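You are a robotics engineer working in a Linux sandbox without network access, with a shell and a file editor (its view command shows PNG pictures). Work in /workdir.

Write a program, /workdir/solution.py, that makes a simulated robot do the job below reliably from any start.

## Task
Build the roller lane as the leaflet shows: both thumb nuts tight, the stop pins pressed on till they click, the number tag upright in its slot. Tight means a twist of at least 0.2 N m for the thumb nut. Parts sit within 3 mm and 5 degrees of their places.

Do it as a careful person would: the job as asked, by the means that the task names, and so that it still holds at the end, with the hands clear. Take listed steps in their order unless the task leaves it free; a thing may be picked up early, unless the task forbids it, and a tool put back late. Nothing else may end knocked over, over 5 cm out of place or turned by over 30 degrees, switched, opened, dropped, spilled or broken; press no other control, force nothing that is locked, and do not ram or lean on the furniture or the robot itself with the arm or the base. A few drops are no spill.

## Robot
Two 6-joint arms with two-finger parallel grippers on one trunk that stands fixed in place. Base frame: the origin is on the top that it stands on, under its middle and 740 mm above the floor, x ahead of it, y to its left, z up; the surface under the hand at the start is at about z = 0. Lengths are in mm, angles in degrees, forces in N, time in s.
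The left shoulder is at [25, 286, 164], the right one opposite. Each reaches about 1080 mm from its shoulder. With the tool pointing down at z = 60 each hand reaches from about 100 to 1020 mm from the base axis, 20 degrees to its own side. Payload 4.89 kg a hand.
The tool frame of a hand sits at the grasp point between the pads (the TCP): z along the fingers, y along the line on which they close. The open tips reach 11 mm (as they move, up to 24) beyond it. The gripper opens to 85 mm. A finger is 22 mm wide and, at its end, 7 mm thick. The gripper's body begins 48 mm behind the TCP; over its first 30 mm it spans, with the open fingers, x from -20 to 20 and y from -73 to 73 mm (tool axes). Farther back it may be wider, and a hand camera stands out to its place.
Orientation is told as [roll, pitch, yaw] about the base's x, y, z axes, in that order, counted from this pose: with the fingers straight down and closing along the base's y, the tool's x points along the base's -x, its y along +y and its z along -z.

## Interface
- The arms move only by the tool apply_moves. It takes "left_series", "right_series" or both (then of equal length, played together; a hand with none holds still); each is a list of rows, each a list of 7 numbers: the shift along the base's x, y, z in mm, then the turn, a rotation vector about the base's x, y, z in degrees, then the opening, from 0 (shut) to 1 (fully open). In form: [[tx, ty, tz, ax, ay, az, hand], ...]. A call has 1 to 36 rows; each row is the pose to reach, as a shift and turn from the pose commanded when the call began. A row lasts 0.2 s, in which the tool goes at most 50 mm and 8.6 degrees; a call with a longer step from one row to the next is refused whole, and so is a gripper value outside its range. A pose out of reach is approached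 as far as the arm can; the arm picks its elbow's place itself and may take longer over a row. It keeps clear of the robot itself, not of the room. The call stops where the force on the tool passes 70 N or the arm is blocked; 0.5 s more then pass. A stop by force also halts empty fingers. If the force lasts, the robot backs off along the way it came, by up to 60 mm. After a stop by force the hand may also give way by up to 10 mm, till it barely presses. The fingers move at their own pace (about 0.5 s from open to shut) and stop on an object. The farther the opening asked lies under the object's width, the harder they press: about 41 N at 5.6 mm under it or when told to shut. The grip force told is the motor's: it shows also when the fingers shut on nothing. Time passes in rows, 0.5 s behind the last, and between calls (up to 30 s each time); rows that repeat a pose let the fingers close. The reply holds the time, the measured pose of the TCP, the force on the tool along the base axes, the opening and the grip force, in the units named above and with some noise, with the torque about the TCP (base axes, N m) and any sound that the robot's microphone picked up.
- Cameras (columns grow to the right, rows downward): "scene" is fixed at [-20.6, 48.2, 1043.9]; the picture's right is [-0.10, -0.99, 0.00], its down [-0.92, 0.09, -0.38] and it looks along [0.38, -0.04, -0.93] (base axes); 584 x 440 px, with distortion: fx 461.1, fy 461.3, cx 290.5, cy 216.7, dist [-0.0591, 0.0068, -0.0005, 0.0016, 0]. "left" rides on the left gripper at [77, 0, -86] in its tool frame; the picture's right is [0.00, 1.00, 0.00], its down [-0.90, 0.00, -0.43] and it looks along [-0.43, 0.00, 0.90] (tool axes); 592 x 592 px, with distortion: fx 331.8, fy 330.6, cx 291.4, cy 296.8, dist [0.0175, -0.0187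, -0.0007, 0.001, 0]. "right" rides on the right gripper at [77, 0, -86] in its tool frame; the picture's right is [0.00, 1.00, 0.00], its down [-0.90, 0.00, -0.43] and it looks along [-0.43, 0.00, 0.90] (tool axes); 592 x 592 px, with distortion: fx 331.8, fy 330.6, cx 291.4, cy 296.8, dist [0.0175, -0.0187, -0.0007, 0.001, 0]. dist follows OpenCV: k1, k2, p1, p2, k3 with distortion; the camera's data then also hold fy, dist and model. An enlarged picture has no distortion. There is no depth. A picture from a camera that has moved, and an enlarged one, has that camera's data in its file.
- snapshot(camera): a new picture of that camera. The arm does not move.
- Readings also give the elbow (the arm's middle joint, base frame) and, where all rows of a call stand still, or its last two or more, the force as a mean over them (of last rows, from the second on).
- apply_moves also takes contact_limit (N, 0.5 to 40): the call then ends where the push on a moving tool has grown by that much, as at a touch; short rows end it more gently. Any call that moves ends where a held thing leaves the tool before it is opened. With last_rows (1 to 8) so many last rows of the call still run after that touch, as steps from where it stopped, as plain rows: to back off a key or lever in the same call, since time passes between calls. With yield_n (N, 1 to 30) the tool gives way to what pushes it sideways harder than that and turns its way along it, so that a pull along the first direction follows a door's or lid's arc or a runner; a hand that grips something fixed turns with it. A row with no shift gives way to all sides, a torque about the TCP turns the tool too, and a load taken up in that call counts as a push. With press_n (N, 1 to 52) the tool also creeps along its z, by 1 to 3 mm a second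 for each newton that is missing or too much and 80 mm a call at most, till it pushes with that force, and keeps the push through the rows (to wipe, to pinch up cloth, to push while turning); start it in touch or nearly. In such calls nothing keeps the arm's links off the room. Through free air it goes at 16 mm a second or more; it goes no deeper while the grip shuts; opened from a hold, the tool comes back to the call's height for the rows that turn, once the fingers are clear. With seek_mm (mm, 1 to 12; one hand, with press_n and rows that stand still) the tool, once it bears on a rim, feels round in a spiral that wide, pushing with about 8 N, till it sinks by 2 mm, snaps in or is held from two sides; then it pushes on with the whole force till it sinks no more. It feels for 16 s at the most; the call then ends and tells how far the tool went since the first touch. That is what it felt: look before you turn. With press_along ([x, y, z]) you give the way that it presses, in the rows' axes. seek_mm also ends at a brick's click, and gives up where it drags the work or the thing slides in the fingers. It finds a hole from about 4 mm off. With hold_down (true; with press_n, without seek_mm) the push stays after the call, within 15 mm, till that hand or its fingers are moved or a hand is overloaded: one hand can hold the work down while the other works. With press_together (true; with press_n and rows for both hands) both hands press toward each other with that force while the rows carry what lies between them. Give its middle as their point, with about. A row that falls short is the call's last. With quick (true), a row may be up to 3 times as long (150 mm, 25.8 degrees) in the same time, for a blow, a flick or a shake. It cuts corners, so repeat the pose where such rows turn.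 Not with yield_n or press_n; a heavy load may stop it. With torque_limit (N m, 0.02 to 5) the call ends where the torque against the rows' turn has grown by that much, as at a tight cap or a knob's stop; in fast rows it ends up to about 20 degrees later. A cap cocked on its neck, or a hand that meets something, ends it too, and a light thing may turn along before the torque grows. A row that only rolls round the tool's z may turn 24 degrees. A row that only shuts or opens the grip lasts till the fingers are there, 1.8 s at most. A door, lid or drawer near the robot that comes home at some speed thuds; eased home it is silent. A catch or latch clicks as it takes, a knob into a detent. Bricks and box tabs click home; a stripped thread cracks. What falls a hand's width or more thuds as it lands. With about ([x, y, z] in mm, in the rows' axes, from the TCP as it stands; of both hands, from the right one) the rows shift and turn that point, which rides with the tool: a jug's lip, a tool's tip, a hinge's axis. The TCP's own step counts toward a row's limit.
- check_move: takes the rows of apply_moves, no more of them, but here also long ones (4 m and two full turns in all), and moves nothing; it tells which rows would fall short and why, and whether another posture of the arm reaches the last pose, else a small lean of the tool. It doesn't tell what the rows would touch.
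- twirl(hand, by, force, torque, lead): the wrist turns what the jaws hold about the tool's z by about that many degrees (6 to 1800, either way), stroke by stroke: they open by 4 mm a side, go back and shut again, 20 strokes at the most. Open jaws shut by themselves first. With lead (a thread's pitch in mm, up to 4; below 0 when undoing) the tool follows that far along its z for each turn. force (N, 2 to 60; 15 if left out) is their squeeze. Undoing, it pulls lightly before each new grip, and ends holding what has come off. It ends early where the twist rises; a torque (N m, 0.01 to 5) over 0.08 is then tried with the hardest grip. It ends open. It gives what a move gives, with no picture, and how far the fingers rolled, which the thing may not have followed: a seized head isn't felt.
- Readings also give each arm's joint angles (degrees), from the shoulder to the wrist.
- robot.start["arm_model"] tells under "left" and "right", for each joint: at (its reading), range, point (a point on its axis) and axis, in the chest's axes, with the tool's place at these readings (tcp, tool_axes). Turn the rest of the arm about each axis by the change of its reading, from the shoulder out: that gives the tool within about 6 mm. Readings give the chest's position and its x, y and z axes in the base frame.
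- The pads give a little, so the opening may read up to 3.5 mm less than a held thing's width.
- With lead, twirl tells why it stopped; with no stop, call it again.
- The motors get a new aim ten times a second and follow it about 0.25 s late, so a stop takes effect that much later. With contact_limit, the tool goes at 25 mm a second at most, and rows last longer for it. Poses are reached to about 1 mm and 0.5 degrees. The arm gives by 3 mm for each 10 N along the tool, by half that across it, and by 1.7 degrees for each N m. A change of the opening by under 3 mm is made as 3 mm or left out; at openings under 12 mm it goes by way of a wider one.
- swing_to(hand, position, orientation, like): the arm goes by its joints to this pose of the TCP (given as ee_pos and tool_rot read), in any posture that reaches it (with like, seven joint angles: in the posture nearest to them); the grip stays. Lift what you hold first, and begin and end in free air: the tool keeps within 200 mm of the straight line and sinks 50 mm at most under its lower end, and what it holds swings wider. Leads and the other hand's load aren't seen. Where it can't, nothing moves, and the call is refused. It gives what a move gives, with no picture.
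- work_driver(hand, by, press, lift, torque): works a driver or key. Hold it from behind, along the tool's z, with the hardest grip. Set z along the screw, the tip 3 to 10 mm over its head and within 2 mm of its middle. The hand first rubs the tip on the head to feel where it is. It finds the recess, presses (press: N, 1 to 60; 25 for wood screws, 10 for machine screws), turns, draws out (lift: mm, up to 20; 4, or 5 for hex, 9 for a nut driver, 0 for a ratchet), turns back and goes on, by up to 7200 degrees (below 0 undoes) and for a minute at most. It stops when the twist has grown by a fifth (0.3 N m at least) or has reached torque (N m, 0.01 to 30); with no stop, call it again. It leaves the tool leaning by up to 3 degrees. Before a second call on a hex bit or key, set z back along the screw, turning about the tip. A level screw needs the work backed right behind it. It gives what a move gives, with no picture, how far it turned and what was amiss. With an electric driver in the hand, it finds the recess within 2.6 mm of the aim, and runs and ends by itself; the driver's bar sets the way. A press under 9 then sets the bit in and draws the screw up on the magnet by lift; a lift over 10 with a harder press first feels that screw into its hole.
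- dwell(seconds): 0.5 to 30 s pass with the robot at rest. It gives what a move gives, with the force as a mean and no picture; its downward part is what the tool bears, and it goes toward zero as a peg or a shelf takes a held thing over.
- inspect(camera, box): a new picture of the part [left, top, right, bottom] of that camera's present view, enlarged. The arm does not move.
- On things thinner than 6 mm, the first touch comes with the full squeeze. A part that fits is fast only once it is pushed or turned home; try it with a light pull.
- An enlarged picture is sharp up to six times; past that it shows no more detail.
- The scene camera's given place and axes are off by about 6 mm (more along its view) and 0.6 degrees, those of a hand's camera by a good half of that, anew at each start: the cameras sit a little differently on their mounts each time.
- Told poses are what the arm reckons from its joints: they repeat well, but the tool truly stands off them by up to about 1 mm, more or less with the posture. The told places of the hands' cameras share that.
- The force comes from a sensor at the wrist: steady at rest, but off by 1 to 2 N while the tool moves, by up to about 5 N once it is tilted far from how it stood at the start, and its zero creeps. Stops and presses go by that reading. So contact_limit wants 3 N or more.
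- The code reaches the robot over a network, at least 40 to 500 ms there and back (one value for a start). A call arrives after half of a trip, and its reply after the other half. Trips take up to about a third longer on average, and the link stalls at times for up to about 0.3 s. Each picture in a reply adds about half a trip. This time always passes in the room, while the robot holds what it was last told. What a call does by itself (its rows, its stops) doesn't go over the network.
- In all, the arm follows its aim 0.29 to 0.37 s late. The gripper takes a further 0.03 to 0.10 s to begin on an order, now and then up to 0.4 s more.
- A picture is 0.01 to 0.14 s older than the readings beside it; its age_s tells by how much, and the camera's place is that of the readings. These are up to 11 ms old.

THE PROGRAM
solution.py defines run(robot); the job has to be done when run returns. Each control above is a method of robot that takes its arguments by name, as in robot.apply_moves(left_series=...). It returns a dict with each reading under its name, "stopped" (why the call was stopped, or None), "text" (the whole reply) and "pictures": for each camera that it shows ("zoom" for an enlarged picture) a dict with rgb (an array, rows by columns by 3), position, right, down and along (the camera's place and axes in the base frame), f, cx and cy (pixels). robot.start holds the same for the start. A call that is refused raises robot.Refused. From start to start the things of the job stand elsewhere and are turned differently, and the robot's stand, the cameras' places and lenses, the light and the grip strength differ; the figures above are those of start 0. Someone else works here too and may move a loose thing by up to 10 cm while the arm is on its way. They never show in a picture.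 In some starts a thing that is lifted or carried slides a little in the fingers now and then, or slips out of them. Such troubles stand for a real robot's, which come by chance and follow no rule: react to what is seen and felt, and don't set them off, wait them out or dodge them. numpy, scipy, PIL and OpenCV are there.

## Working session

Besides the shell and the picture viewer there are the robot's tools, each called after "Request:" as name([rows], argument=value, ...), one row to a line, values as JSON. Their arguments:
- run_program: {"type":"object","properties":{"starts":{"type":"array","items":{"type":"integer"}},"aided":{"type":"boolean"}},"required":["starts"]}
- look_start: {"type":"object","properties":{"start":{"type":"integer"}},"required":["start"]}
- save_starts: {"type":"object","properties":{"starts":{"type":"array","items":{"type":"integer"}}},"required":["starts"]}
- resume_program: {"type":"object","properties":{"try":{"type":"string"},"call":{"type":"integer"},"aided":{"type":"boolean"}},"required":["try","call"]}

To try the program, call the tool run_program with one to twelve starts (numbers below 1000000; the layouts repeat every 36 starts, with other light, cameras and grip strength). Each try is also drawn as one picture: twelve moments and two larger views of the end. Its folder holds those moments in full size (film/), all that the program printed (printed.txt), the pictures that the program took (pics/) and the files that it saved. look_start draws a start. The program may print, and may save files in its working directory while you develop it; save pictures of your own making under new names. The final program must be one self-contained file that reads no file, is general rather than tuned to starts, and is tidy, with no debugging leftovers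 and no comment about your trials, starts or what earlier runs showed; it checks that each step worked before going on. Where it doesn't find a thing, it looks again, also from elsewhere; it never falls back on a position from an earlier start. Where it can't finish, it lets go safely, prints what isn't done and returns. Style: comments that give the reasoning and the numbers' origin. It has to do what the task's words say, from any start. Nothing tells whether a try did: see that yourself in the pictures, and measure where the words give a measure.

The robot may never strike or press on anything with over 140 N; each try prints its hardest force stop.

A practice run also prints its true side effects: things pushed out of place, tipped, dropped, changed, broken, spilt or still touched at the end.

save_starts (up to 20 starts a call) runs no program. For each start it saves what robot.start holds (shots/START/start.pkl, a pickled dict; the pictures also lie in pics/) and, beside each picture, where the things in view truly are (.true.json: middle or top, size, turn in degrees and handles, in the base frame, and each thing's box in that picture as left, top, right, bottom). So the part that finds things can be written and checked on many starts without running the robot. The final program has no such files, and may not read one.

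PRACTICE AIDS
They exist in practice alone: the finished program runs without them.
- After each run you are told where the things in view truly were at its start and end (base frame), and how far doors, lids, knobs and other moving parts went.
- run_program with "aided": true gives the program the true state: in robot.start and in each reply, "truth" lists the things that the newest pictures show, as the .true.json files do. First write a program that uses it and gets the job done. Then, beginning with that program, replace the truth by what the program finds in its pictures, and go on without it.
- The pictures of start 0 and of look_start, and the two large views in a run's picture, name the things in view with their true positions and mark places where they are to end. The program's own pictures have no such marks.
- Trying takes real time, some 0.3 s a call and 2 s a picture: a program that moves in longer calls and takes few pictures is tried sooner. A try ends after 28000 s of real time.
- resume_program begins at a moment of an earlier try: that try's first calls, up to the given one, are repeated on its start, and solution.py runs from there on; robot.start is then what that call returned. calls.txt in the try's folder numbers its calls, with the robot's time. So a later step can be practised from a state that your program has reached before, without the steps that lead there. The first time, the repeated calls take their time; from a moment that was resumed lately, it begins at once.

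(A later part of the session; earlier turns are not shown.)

Request:
run_program(starts=[205,206,207,208,209,210])

```text
start 205: the program ran to its end; ended at 1199 s after 443 calls; force stops 0; side effects: none; picture: runs/074_start205/film.png
truly, at the start (base frame, mm): lane frame middle [215.0, -11.0, 33.0], turned -102.0 degrees; lane roller middle [218.0, -252.0, 24.0], turned -75.0 degrees; brake roller middle [261.0, -414.0, 24.0], turned -75.0 degrees; lane roller middle [229.0, -292.0, 24.0], turned -75.0 degrees; lane roller middle [239.0, -333.0, 24.0], turned -75.0 degrees; lane roller middle [250.0, -373.0, 24.0], turned -75.0 degrees; lane roller middle [272.0, -455.0, 24.0], turned -75.0 degrees; guide rail middle [370.0, 24.0, 7.0], turned -92.0 degrees; guide rail middle [418.0, -5.0, 7.0], turned -87.0 degrees; stop bar middle [390.0, 278.0, 6.0], turned 118.0 degrees; number tag middle [236.0, 246.0, 24.0], turned -26.0 degrees; thumb nut middle [457.0, 396.0, 9.0], turned -27.0 degrees; stop pin middle [305.0, 306.0, 11.0], turned -5.0 degrees; thumb nut middle [354.0, 425.0, 9.0], turned 48.0 degrees; leaflet middle [553.0, -30.0, 133.0], turned -91.0 degrees; roller holder middle [245.0, -354.0, 14.0], turned -75.0 degrees
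truly, at the end (base frame, mm): lane frame middle [214.0, -12.0, 33.0], turned -102.0 degrees; tag reader middle [208.0, -39.0, 15.0], turned -102.0 degrees; lane roller middle [203.0, -61.0, 35.0], turned -102.0 degrees; brake roller middle [223.0, 29.0, 35.0], turned -102.0 degrees; lane roller middle [213.0, -16.0, 35.0], turned 78.0 degrees; lane roller middle [194.0, -106.0, 35.0], turned -102.0 degrees; lane roller middle [185.0, -151.0, 35.0], turned -102.0 degrees; lane roller middle [233.0, 74.0, 35.0], turned -102.0 degrees; guide rail middle [146.0, -25.0, 47.0], turned -102.0 degrees; guide rail middle [270.0, -51.0, 47.0], turned -102.0 degrees; stop bar middle [241.0, 116.0, 36.0], turned 79.0 degrees; number tag middle [249.0, 151.0, 34.0], turned 168.0 degrees; thumb nut middle [271.0, -52.0, 62.0], turned -60.0 degrees; stop pin middle [216.0, 122.0, 53.0], turned -55.0 degrees; thumb nut middle [146.0, -25.0, 62.0], turned 79.0 degrees; stop pin middle [267.0, 111.0, 53.0], turned 160.0 degrees
tag reader: it slipped out of the fingers
The lane is built.

start 206: the program ran to its end; ended at 1196 s after 448 calls; force stops 0; side effects: none; picture: runs/074_start206/film.png
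truly, at the start (base frame, mm): lane frame middle [251.0, 38.0, 33.0], turned -90.0 degrees; tag reader middle [263.0, 415.0, 8.0], turned 29.0 degrees; lane roller middle [223.0, -237.0, 24.0], turned -82.0 degrees; brake roller middle [246.0, -404.0, 24.0], turned -82.0 degrees; lane roller middle [229.0, -279.0, 24.0], turned -82.0 degrees; lane roller middle [235.0, -320.0, 24.0], turned -82.0 degrees; lane roller middle [240.0, -362.0, 24.0], turned -82.0 degrees; lane roller middle [252.0, -445.0, 24.0], turned -82.0 degrees; guide rail middle [370.0, -11.0, 7.0], turned 94.0 degrees; guide rail middle [411.0, 30.0, 7.0], turned -89.0 degrees; stop bar middle [538.0, 360.0, 6.0], turned 68.0 degrees; thumb nut middle [317.0, 271.0, 9.0], turned -95.0 degrees; stop pin middle [246.0, 274.0, 11.0], turned 66.0 degrees; stop pin middle [399.0, 402.0, 11.0], turned 125.0 degrees; leaflet middle [545.0, 36.0, 133.0], turned -88.0 degrees; worn tine middle [306.0, 526.0, 9.0], turned 1.0 degrees
truly, at the end (base frame, mm): lane frame middle [250.0, 37.0, 33.0], turned -90.0 degrees; tag reader middle [250.0, 11.0, 15.0], turned -90.0 degrees; lane roller middle [251.0, 33.0, 35.0], turned -90.0 degrees; brake roller middle [251.0, 79.0, 35.0], turned -90.0 degrees; lane roller middle [251.0, -13.0, 35.0], turned -90.0 degrees; lane roller middle [251.0, -59.0, 35.0], turned 90.0 degrees; lane roller middle [250.0, -105.0, 35.0], turned 90.0 degrees; lane roller middle [251.0, 125.0, 35.0], turned -90.0 degrees; guide rail middle [314.0, 10.0, 47.0], turned 90.0 degrees; guide rail middle [187.0, 9.0, 47.0], turned -90.0 degrees; stop bar middle [250.0, 168.0, 36.0], turned 90.0 degrees; number tag middle [251.0, 204.0, 34.0], turned 180.0 degrees; thumb nut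 middle [186.0, 10.0, 62.0], turned -57.0 degrees; stop pin middle [276.0, 168.0, 53.0], turned 70.0 degrees; thumb nut middle [314.0, 10.0, 62.0], turned 53.0 degrees; stop pin middle [224.0, 168.0, 53.0], turned 82.0 degrees
The lane is built.

start 207: the program ran to its end; ended at 1048 s after 428 calls; force stops 0; side effects: none; picture: runs/074_start207/film.png
truly, at the start (base frame, mm): lane frame middle [217.0, 72.0, 33.0], turned 94.0 degrees; lane roller middle [293.0, -167.0, 24.0], turned -104.0 degrees; brake roller middle [254.0, -330.0, 24.0], turned -104.0 degrees; lane roller middle [283.0, -207.0, 24.0], turned -104.0 degrees; lane roller middle [273.0, -248.0, 24.0], turned -104.0 degrees; lane roller middle [263.0, -289.0, 24.0], turned -104.0 degrees; lane roller middle [244.0, -371.0, 24.0], turned -104.0 degrees; guide rail middle [338.0, 26.0, 7.0], turned -90.0 degrees; guide rail middle [429.0, 36.0, 7.0], turned -93.0 degrees; stop bar middle [376.0, 309.0, 6.0], turned 46.0 degrees; number tag middle [238.0, 312.0, 24.0], turned -2.0 degrees; thumb nut middle [162.0, 323.0, 9.0], turned 8.0 degrees; stop pin middle [372.0, 124.0, 11.0], turned 38.0 degrees; thumb nut middle [297.0, 444.0, 9.0], turned -102.0 degrees; stop pin middle [360.0, 237.0, 11.0], turned 83.0 degrees; leaflet middle [565.0, 48.0, 133.0], turned -91.0 degrees
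truly, at the end (base frame, mm): lane frame middle [216.0, 71.0, 33.0], turned 94.0 degrees; tag reader middle [214.0, 99.0, 15.0], turned -86.0 degrees; lane roller middle [217.0, 76.0, 35.0], turned -86.0 degrees; brake roller middle [220.0, 30.0, 35.0], turned -86.0 degrees; lane roller middle [213.0, 121.0, 35.0], turned -86.0 degrees; lane roller middle [210.0, 167.0, 35.0], turned -86.0 degrees; lane roller middle [207.0, 213.0, 35.0], turned -86.0 degrees; lane roller middle [223.0, -17.0, 35.0], turned 94.0 degrees; guide rail middle [278.0, 103.0, 47.0], turned -86.0 degrees; guide rail middle [151.0, 93.0, 47.0], turned -86.0 degrees; stop bar middle [225.0, -59.0, 36.0], turned -85.0 degrees; number tag middle [229.0, -94.0, 34.0], turned 4.0 degrees; thumb nut middle [151.0, 94.0, 62.0], turned -11.0 degrees; stop pin middle [252.0, -57.0, 53.0], turned 37.0 degrees; thumb nut middle [278.0, 103.0, 62.0], turned -68.0 degrees; stop pin middle [200.0, -61.0, 53.0], turned 72.0 degrees
The lane is built.

start 208: the program ran to its end; ended at 1321 s after 549 calls; force stops 0; side effects: none; picture: runs/074_start208/film.png
truly, at the start (base frame, mm): lane frame middle [233.0, -2.0, 33.0], turned 114.0 degrees; tag reader middle [585.0, 299.0, 8.0], turned 107.0 degrees; lane roller middle [316.0, -299.0, 24.0], turned -70.0 degrees; brake roller middle [375.0, -456.0, 24.0], turned -70.0 degrees; lane roller middle [331.0, -338.0, 24.0], turned -70.0 degrees; lane roller middle [346.0, -377.0, 24.0], turned -70.0 degrees; lane roller middle [360.0, -417.0, 24.0], turned -70.0 degrees; lane roller middle [389.0, -495.0, 24.0], turned -70.0 degrees; guide rail middle [412.0, 0.0, 7.0], turned 83.0 degrees; guide rail middle [475.0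, 22.0, 7.0], turned -86.0 degrees; stop bar middle [291.0, 250.0, 6.0], turned -77.0 degrees; number tag middle [184.0, 247.0, 24.0], turned -25.0 degrees; thumb nut middle [447.0, 211.0, 9.0], turned 68.0 degrees; stop pin middle [528.0, 282.0, 11.0], turned 109.0 degrees; thumb nut middle [272.0, 323.0, 9.0], turned 97.0 degrees; stop pin middle [392.0, 241.0, 11.0], turned -137.0 degrees
truly, at the end (base frame, mm): lane frame middle [232.0, -3.0, 33.0], turned 114.0 degrees; tag reader middle [220.0, 22.0, 15.0], turned 114.0 degrees; lane roller middle [231.0, 2.0, 35.0], turned -66.0 degrees; brake roller middle [249.0, -41.0, 35.0], turned -66.0 degrees; lane roller middle [212.0, 43.0, 35.0], turned -66.0 degrees; lane roller middle [194.0, 85.0, 35.0], turned -66.0 degrees; lane roller middle [175.0, 127.0, 35.0], turned -66.0 degrees; lane roller middle [269.0, -82.0, 35.0], turned -66.0 degrees; guide rail middle [279.0, 48.0, 47.0], turned 114.0 degrees; guide rail middle [162.0, -4.0, 47.0], turned -66.0 degrees; stop bar middle [286.0, -122.0, 36.0], turned -66.0 degrees; number tag middle [300.0, -155.0, 34.0], turned 25.0 degrees; thumb nut middle [280.0, 48.0, 62.0], turned 106.0 degrees; stop pin middle [262.0, -133.0, 53.0], turned 89.0 degrees; thumb nut middle [163.0, -4.0, 62.0], turned 135.0 degrees; stop pin middle [309.0, -111.0, 53.0], turned -178.0 degrees
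thumb nut: the fingers shut to 0 mm
The lane is built.

start 209: the program ran to its end; ended at 1081 s after 434 calls; force stops 0; side effects: none; picture: runs/074_start209/film.png
truly, at the start (base frame, mm): lane frame middle [244.0, -20.0, 33.0], turned -86.0 degrees; tag reader middle [425.0, 338.0, 8.0], turned 143.0 degrees; lane roller middle [234.0, -312.0, 24.0], turned -59.0 degrees; brake roller middle [320.0, -456.0, 24.0], turned -59.0 degrees; lane roller middle [255.0, -348.0, 24.0], turned -59.0 degrees; lane roller middle [277.0, -384.0, 24.0], turned -59.0 degrees; lane roller middle [298.0, -420.0, 24.0], turned -59.0 degrees; lane roller middle [341.0, -492.0, 24.0], turned -59.0 degrees; guide rail middle [402.0, -10.0, 7.0], turned -93.0 degrees; guide rail middle [481.0, -147.0, 7.0], turned -87.0 degrees; stop bar middle [483.0, 222.0, 6.0], turned -176.0 degrees; number tag middle [386.0, 209.0, 24.0], turned 16.0 degrees; thumb nut middle [265.0, 397.0, 9.0], turned 38.0 degrees; stop pin middle [550.0, 262.0, 11.0], turned -1.0 degrees; thumb nut middle [318.0, 388.0, 9.0], turned 23.0 degrees; stop pin middle [176.0, 258.0, 11.0], turned -87.0 degrees
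truly, at the end (base frame, mm): lane frame middle [243.0, -21.0, 33.0], turned -86.0 degrees; tag reader middle [245.0, -48.0, 15.0], turned 94.0 degrees; lane roller middle [253.0, -163.0, 35.0], turned 94.0 degrees; brake roller middle [241.0, 21.0, 35.0], turned -86.0 degrees; lane roller middle [250.0, -117.0, 35.0], turned -86.0 degrees; lane roller middle [244.0, -26.0, 35.0], turned -86.0 degrees; lane roller middle [247.0, -71.0, 35.0], turned -86.0 degrees; lane roller middle [238.0, 67.0, 35.0], turned -86.0 degrees; guide rail middle [181.0, -52.0, 47.0], turned -86.0 degrees; guide rail middle [308.0, -44.0, 47.0], turned -86.0 degrees; stop bar middle [234.0, 109.0, 36.0], turned 94.0 degrees; number tag middle [232.0, 145.0, 34.0], turned 4.0 degrees; thumb nut middle [309.0, -44.0, 62.0], turned 52.0 degrees; stop pin middle [208.0, 108.0, 53.0], turned 18.0 degrees; thumb nut middle [181.0, -52.0, 62.0], turned 34.0 degrees; stop pin middle [260.0, 111.0, 53.0], turned -110.0 degrees
thumb nut: the fingers shut to 0 mm
The lane is built.

start 210: the program ran to its end; ended at 1172 s after 467 calls; force stops 0; side effects: none; picture: runs/074_start210/film.png
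truly, at the start (base frame, mm): lane frame middle [202.0, 0.0, 33.0], turned -91.0 degrees; tag reader middle [413.0, 270.0, 8.0], turned -71.0 degrees; lane roller middle [199.0, -276.0, 24.0], turned -74.0 degrees; brake roller middle [246.0, -437.0, 24.0], turned -74.0 degrees; lane roller middle [211.0, -316.0, 24.0], turned -74.0 degrees; lane roller middle [222.0, -356.0, 24.0], turned -74.0 degrees; lane roller middle [234.0, -397.0, 24.0], turned -74.0 degrees; lane roller middle [257.0, -477.0, 24.0], turned -74.0 degrees; guide rail middle [309.0, -20.0, 7.0], turned -91.0 degrees; guide rail middle [355.0, -30.0, 7.0], turned -84.0 degrees; stop bar middle [318.0, 259.0, 6.0], turned -87.0 degrees; thumb nut middle [35.0, 92.0, 9.0], turned 4.0 degrees; stop pin middle [358.0, 215.0, 11.0], turned -35.0 degrees; stop pin middle [477.0, 262.0, 11.0], turned 67.0 degrees; leaflet middle [498.0, -10.0, 133.0], turned -93.0 degrees; roller holder middle [228.0, -377.0, 14.0], turned -74.0 degrees
truly, at the end (base frame, mm): lane frame middle [201.0, 0.0, 33.0], turned -91.0 degrees; tag reader middle [201.0, -28.0, 15.0], turned 89.0 degrees; lane roller middle [199.0, -51.0, 35.0], turned -91.0 degrees; brake roller middle [203.0, 42.0, 35.0], turned -91.0 degrees; lane roller middle [200.0, -5.0, 35.0], turned -91.0 degrees; lane roller middle [198.0, -142.0, 35.0], turned 89.0 degrees; lane roller middle [200.0, -96.0, 35.0], turned 89.0 degrees; lane roller middle [203.0, 87.0, 35.0], turned -91.0 degrees; guide rail middle [264.0, -29.0, 47.0], turned -91.0 degrees; guide rail middle [136.0, -26.0, 47.0], turned -91.0 degrees; stop bar middle [204.0, 130.0, 36.0], turned -90.0 degrees; number tag middle [205.0, 166.0, 34.0], turned -1.0 degrees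; thumb nut middle [264.0, -29.0, 62.0], turned 65.0 degrees; stop pin middle [178.0, 131.0, 53.0], turned -96.0 degrees; thumb nut middle [136.0, -26.0, 62.0], turned -1.0 degrees; stop pin middle [230.0, 130.0, 53.0], turned 81.0 degrees
lane roller: it slipped out of the fingers
The lane is built.
```

```bash
cd /workdir && cat dev/endcheck.py dev/last.py && cat > tmp/end205.txt <<'E'
205: lane frame middle [214.0, -12.0, 33.0], turned -102.0 degrees; tag reader middle [208.0, -39.0, 15.0], turned -102.0 degrees; lane roller middle [203.0, -61.0, 35.0], turned -102.0 degrees; brake roller middle [223.0, 29.0, 35.0], turned -102.0 degrees; lane roller middle [213.0, -16.0, 35.0], turned 78.0 degrees; lane roller middle [194.0, -106.0, 35.0], turned -102.0 degrees; lane roller middle [185.0, -151.0, 35.0], turned -102.0 degrees; lane roller middle [233.0, 74.0, 35.0], turned -102.0 degrees; guide rail middle [146.0, -25.0, 47.0], turned -102.0 degrees; guide rail middle [270.0, -51.0, 47.0], turned -102.0 degrees; stop bar middle [241.0, 116.0, 36.0], turned 79.0 degrees; number tag middle [249.0, 151.0, 34.0], turned 168.0 degrees; thumb nut middle [271.0, -52.0, 62.0], turned -60.0 degrees; stop pin middle [216.0, 122.0, 53.0], turned -55.0 degrees; thumb nut middle [146.0, -25.0, 62.0], turned 79.0 degrees; stop pin middle [267.0, 111.0, 53.0], turned 160.0 degrees
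206: lane frame middle [250.0, 37.0, 33.0], turned -90.0 degrees; tag reader middle [250.0, 11.0, 15.0], turned -90.0 degrees; lane roller middle [251.0, 33.0, 35.0], turned -90.0 degrees; brake roller middle [251.0, 79.0, 35.0], turned -90.0 degrees; lane roller middle [251.0, -13.0, 35.0], turned -90.0 degrees; lane roller middle [251.0, -59.0, 35.0], turned 90.0 degrees; lane roller middle [250.0, -105.0, 35.0], turned 90.0 degrees; lane roller middle [251.0, 125.0, 35.0], turned -90.0 degrees; guide rail middle [314.0, 10.0, 47.0], turned 90.0 degrees; guide rail middle [187.0, 9.0, 47.0], turned -90.0 degrees; stop bar middle [250.0, 168.0, 36.0], turned 90.0 degrees; number tag middle [251.0, 204.0, 34.0], turned 180.0 degrees; thumb nut middle [186.0, 10.0, 62.0], turned -57.0 degrees; stop pin middle [276.0, 168.0, 53.0], turned 70.0 degrees; thumb nut middle [314.0, 10.0, 62.0], turned 53.0 degrees; stop pin middle [224.0, 168.0, 53.0], turned 82.0 degrees
207: lane frame middle [216.0, 71.0, 33.0], turned 94.0 degrees; tag reader middle [214.0, 99.0, 15.0], turned -86.0 degrees; lane roller middle [217.0, 76.0, 35.0], turned -86.0 degrees; brake roller middle [220.0, 30.0, 35.0], turned -86.0 degrees; lane roller middle [213.0, 121.0, 35.0], turned -86.0 degrees; lane roller middle [210.0, 167.0, 35.0], turned -86.0 degrees; lane roller middle [207.0, 213.0, 35.0], turned -86.0 degrees; lane roller middle [223.0, -17.0, 35.0], turned 94.0 degrees; guide rail middle [278.0, 103.0, 47.0], turned -86.0 degrees; guide rail middle [151.0, 93.0, 47.0], turned -86.0 degrees; stop bar middle [225.0, -59.0, 36.0], turned -85.0 degrees; number tag middle [229.0, -94.0, 34.0], turned 4.0 degrees; thumb nut middle [151.0, 94.0, 62.0], turned -11.0 degrees; stop pin middle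 [252.0, -57.0, 53.0], turned 37.0 degrees; thumb nut middle [278.0, 103.0, 62.0], turned -68.0 degrees; stop pin middle [200.0, -61.0, 53.0], turned 72.0 degrees
208: lane frame middle [232.0, -3.0, 33.0], turned 114.0 degrees; tag reader middle [220.0, 22.0, 15.0], turned 114.0 degrees; lane roller middle [231.0, 2.0, 35.0], turned -66.0 degrees; brake roller middle [249.0, -41.0, 35.0], turned -66.0 degrees; lane roller middle [212.0, 43.0, 35.0], turned -66.0 degrees; lane roller middle [194.0, 85.0, 35.0], turned -66.0 degrees; lane roller middle [175.0, 127.0, 35.0], turned -66.0 degrees; lane roller middle [269.0, -82.0, 35.0], turned -66.0 degrees; guide rail middle [279.0, 48.0, 47.0], turned 114.0 degrees; guide rail middle [162.0, -4.0, 47.0], turned -66.0 degrees; stop bar middle [286.0, -122.0, 36.0], turned -66.0 degrees; number tag middle [300.0, -155.0, 34.0], turned 25.0 degrees; thumb nut middle [280.0, 48.0, 62.0], turned 106.0 degrees; stop pin middle [262.0, -133.0, 53.0], turned 89.0 degrees; thumb nut middle [163.0, -4.0, 62.0], turned 135.0 degrees; stop pin middle [309.0, -111.0, 53.0], turned -178.0 degrees
209: lane frame middle [243.0, -21.0, 33.0], turned -86.0 degrees; tag reader middle [245.0, -48.0, 15.0], turned 94.0 degrees; lane roller middle [253.0, -163.0, 35.0], turned 94.0 degrees; brake roller middle [241.0, 21.0, 35.0], turned -86.0 degrees; lane roller middle [250.0, -117.0, 35.0], turned -86.0 degrees; lane roller middle [244.0, -26.0, 35.0], turned -86.0 degrees; lane roller middle [247.0, -71.0, 35.0], turned -86.0 degrees; lane roller middle [238.0, 67.0, 35.0], turned -86.0 degrees; guide rail middle [181.0, -52.0, 47.0], turned -86.0 degrees; guide rail middle [308.0, -44.0, 47.0], turned -86.0 degrees; stop bar middle [234.0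, 109.0, 36.0], turned 94.0 degrees; number tag middle [232.0, 145.0, 34.0], turned 4.0 degrees; thumb nut middle [309.0, -44.0, 62.0], turned 52.0 degrees; stop pin middle [208.0, 108.0, 53.0], turned 18.0 degrees; thumb nut middle [181.0, -52.0, 62.0], turned 34.0 degrees; stop pin middle [260.0, 111.0, 53.0], turned -110.0 degrees
210: lane frame middle [201.0, 0.0, 33.0], turned -91.0 degrees; tag reader middle [201.0, -28.0, 15.0], turned 89.0 degrees; lane roller middle [199.0, -51.0, 35.0], turned -91.0 degrees; brake roller middle [203.0, 42.0, 35.0], turned -91.0 degrees; lane roller middle [200.0, -5.0, 35.0], turned -91.0 degrees; lane roller middle [198.0, -142.0, 35.0], turned 89.0 degrees; lane roller middle [200.0, -96.0, 35.0], turned 89.0 degrees; lane roller middle [203.0, 87.0, 35.0], turned -91.0 degrees; guide rail middle [264.0, -29.0, 47.0], turned -91.0 degrees; guide rail middle [136.0, -26.0, 47.0], turned -91.0 degrees; stop bar middle [204.0, 130.0, 36.0], turned -90.0 degrees; number tag middle [205.0, 166.0, 34.0], turned -1.0 degrees; thumb nut middle [264.0, -29.0, 62.0], turned 65.0 degrees; stop pin middle [178.0, 131.0, 53.0], turned -96.0 degrees; thumb nut middle [136.0, -26.0, 62.0], turned -1.0 degrees; stop pin middle [230.0, 130.0, 53.0], turned 81.0 degrees
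E
python3 dev/endcheck.py tmp/end205.txt; python3 dev/last.py tmp/l1.png runs/074_start205 runs/074_start206 runs/074_start207; python3 dev/last.py tmp/l2.png runs/074_start208 runs/074_start209 runs/074_start210
```

```text
"""endcheck.py file: lines pasted from the tool's end listing -> worst offset from the places (the listing is rounded to 1 mm and 1 degree, so the frame's pose is refitted)."""
import re, sys, numpy as np
from scipy.optimize import least_squares
P = {"tag reader": [(0,0,15)], "brake roller": [(-69,0,35)], "lane roller": [(x,0,35) for x in (-115,-23,23,69,115)],
     "guide rail": [(0,64,47),(0,-64,47)], "thumb nut": [(0,64,62.5),(0,-64,62.5)], "stop bar": [(-158,0,36)],
     "stop pin": [(-158,26,53),(-158,-26,53)], "number tag": [(-194,0,34)], "lane frame": [(-27.5,0,33)]}
for line in open(sys.argv[1]):
    if not line.strip(): continue
    name, line = line.split(":", 1)
    items = [(n.strip(), np.array(eval(p)), float(t)) for n, p, t in re.findall(r"([a-z ]+) middle (\[.*?\]), turned (\S+)", line)]
    items = [i for i in items if i[0] in P]
    f = next(i for i in items if i[0] == "lane frame")
    def offs(v):
        c, s = np.cos(np.radians(v[2])), np.sin(np.radians(v[2]))
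        R = np.array([[c,-s,0],[s,c,0],[0,0,1]]); o = np.r_[v[:2], 0] + R @ (27.5,0,0)
        return np.array([min((R.T @ (p - o) - q for q in np.array(P[n], float)), key=np.linalg.norm) for n, p, t in items])
    v0 = np.r_[f[1][:2], f[2]]
    v = least_squares(lambda v: offs(v).ravel(), v0, bounds=(v0 - .5, v0 + .5)).x
    d = np.linalg.norm(offs(v), axis=1)
    ang = [abs((t - v[2] + 45) % 90 - 45) for n, p, t in items if n not in ("thumb nut", "stop pin")]
    print(name, len(items) - 1, "parts; worst", round(d.max(), 1), "mm", items[d.argmax()][0], "; worst turn", round(max(ang), 1))
import sys, glob, os
from PIL import Image, ImageDraw
out, runs = sys.argv[1], sys.argv[2:]
n = 3
W = 420
sheet = Image.new("RGB", (W * n, W * len(runs)))
for r, run in enumerate(runs):
    pics = sorted(glob.glob(f"runs/{run}/pics/*.png"), key=lambda p: int(os.path.basename(p).split("_")[0]))[-n:]
    for c, p in enumerate(pics):
        im = Image.open(p).convert("RGB").resize((W, W), Image.LANCZOS)
        ImageDraw.Draw(im).text((4, 4), run + " " + os.path.basename(p), fill=(255, 255, 0))
        sheet.paste(im, (c * W, r * W))
sheet.save(out)
205 15 parts; worst 1.2 mm guide rail ; worst turn 1.1
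206 15 parts; worst 1.1 mm tag reader ; worst turn 0.0
207 15 parts; worst 1.2 mm number tag ; worst turn 0.9
208 15 parts; worst 1.2 mm tag reader ; worst turn 1.0
209 15 parts; worst 0.9 mm guide rail ; worst turn 0.1
210 15 parts; worst 1.3 mm lane roller ; worst turn 1.3
```

View /workdir/tmp/l1.png

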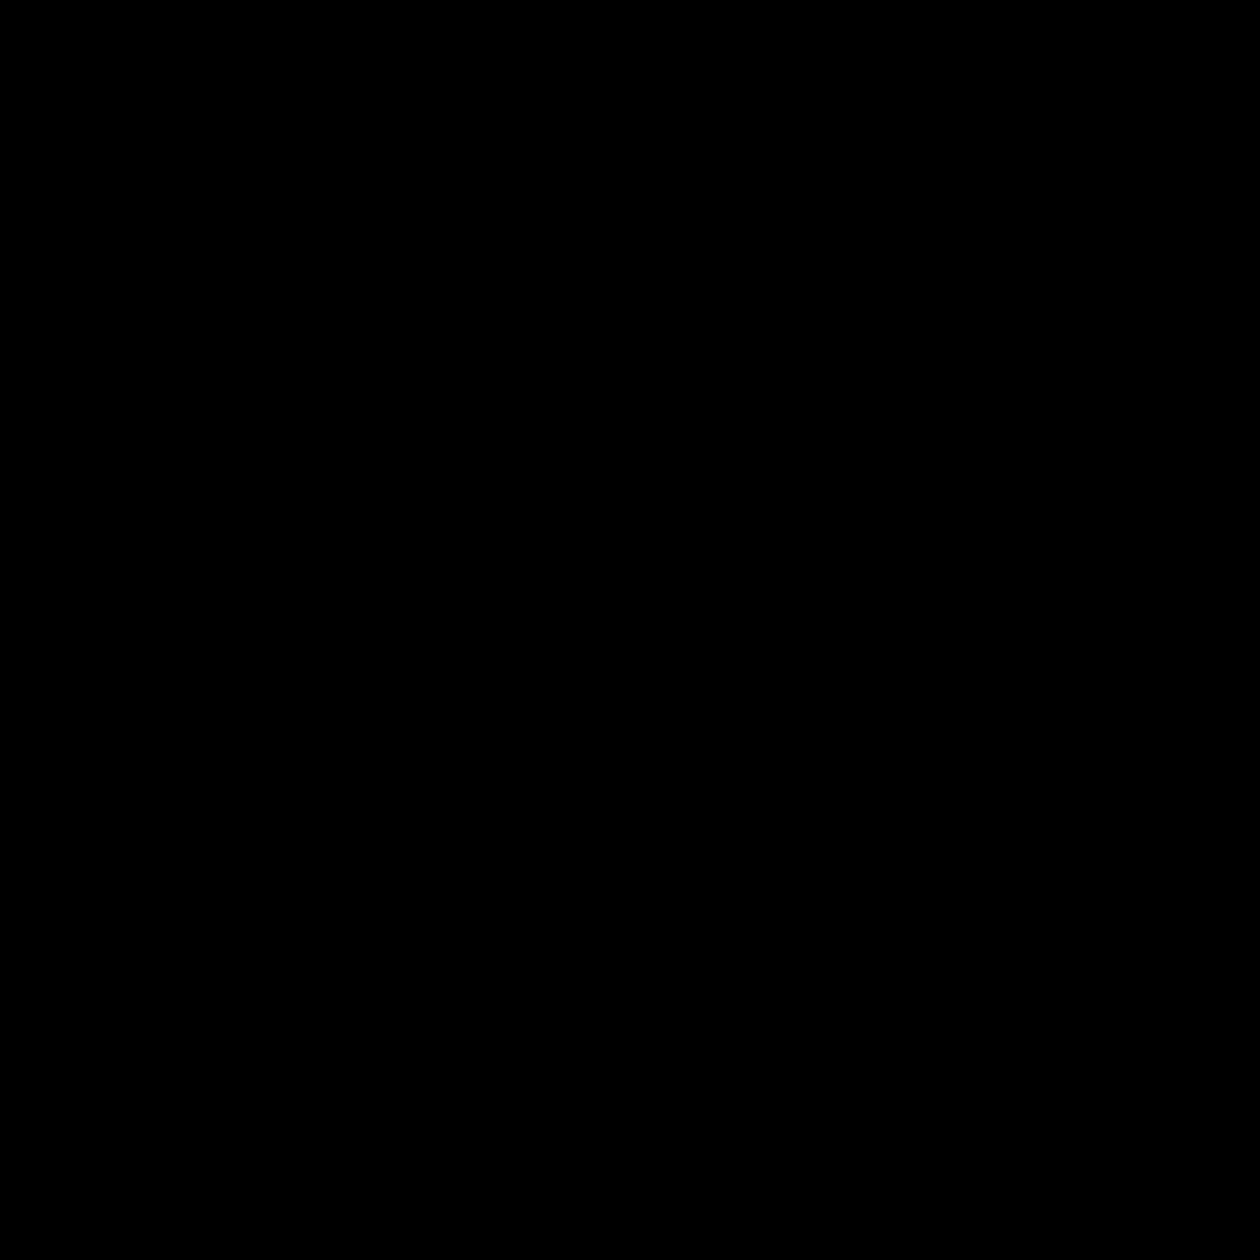

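View /workdir/tmp/l2.png

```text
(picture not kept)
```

```bash
cd /workdir && python3 dev/last.py tmp/l1.png 074_start205 074_start206 074_start207; python3 dev/last.py tmp/l2.png 074_start208 074_start209 074_start210; ls runs/074_start205/pics | head -40 | tr '\n' ' '
```

```text
000_left.json 000_left.png 000_right.json 000_right.png 000_scene.json 000_scene.png 006_left.json 006_left.png 009_left.json 009_left.png 011_left.json 011_left.png 014_left.json 014_left.png 018_right.json 018_right.png 022_right.json 022_right.png 025_right.json 025_right.png 029_right.json 029_right.png 032_right.json 032_right.png 034_right.json 034_right.png 037_right.json 037_right.png 039_right.json 039_right.png 043_right.json 043_right.png 054_right.json 054_right.png 056_right.json 056_right.png 060_right.json 060_right.png 064_right.json 064_right.png 
```

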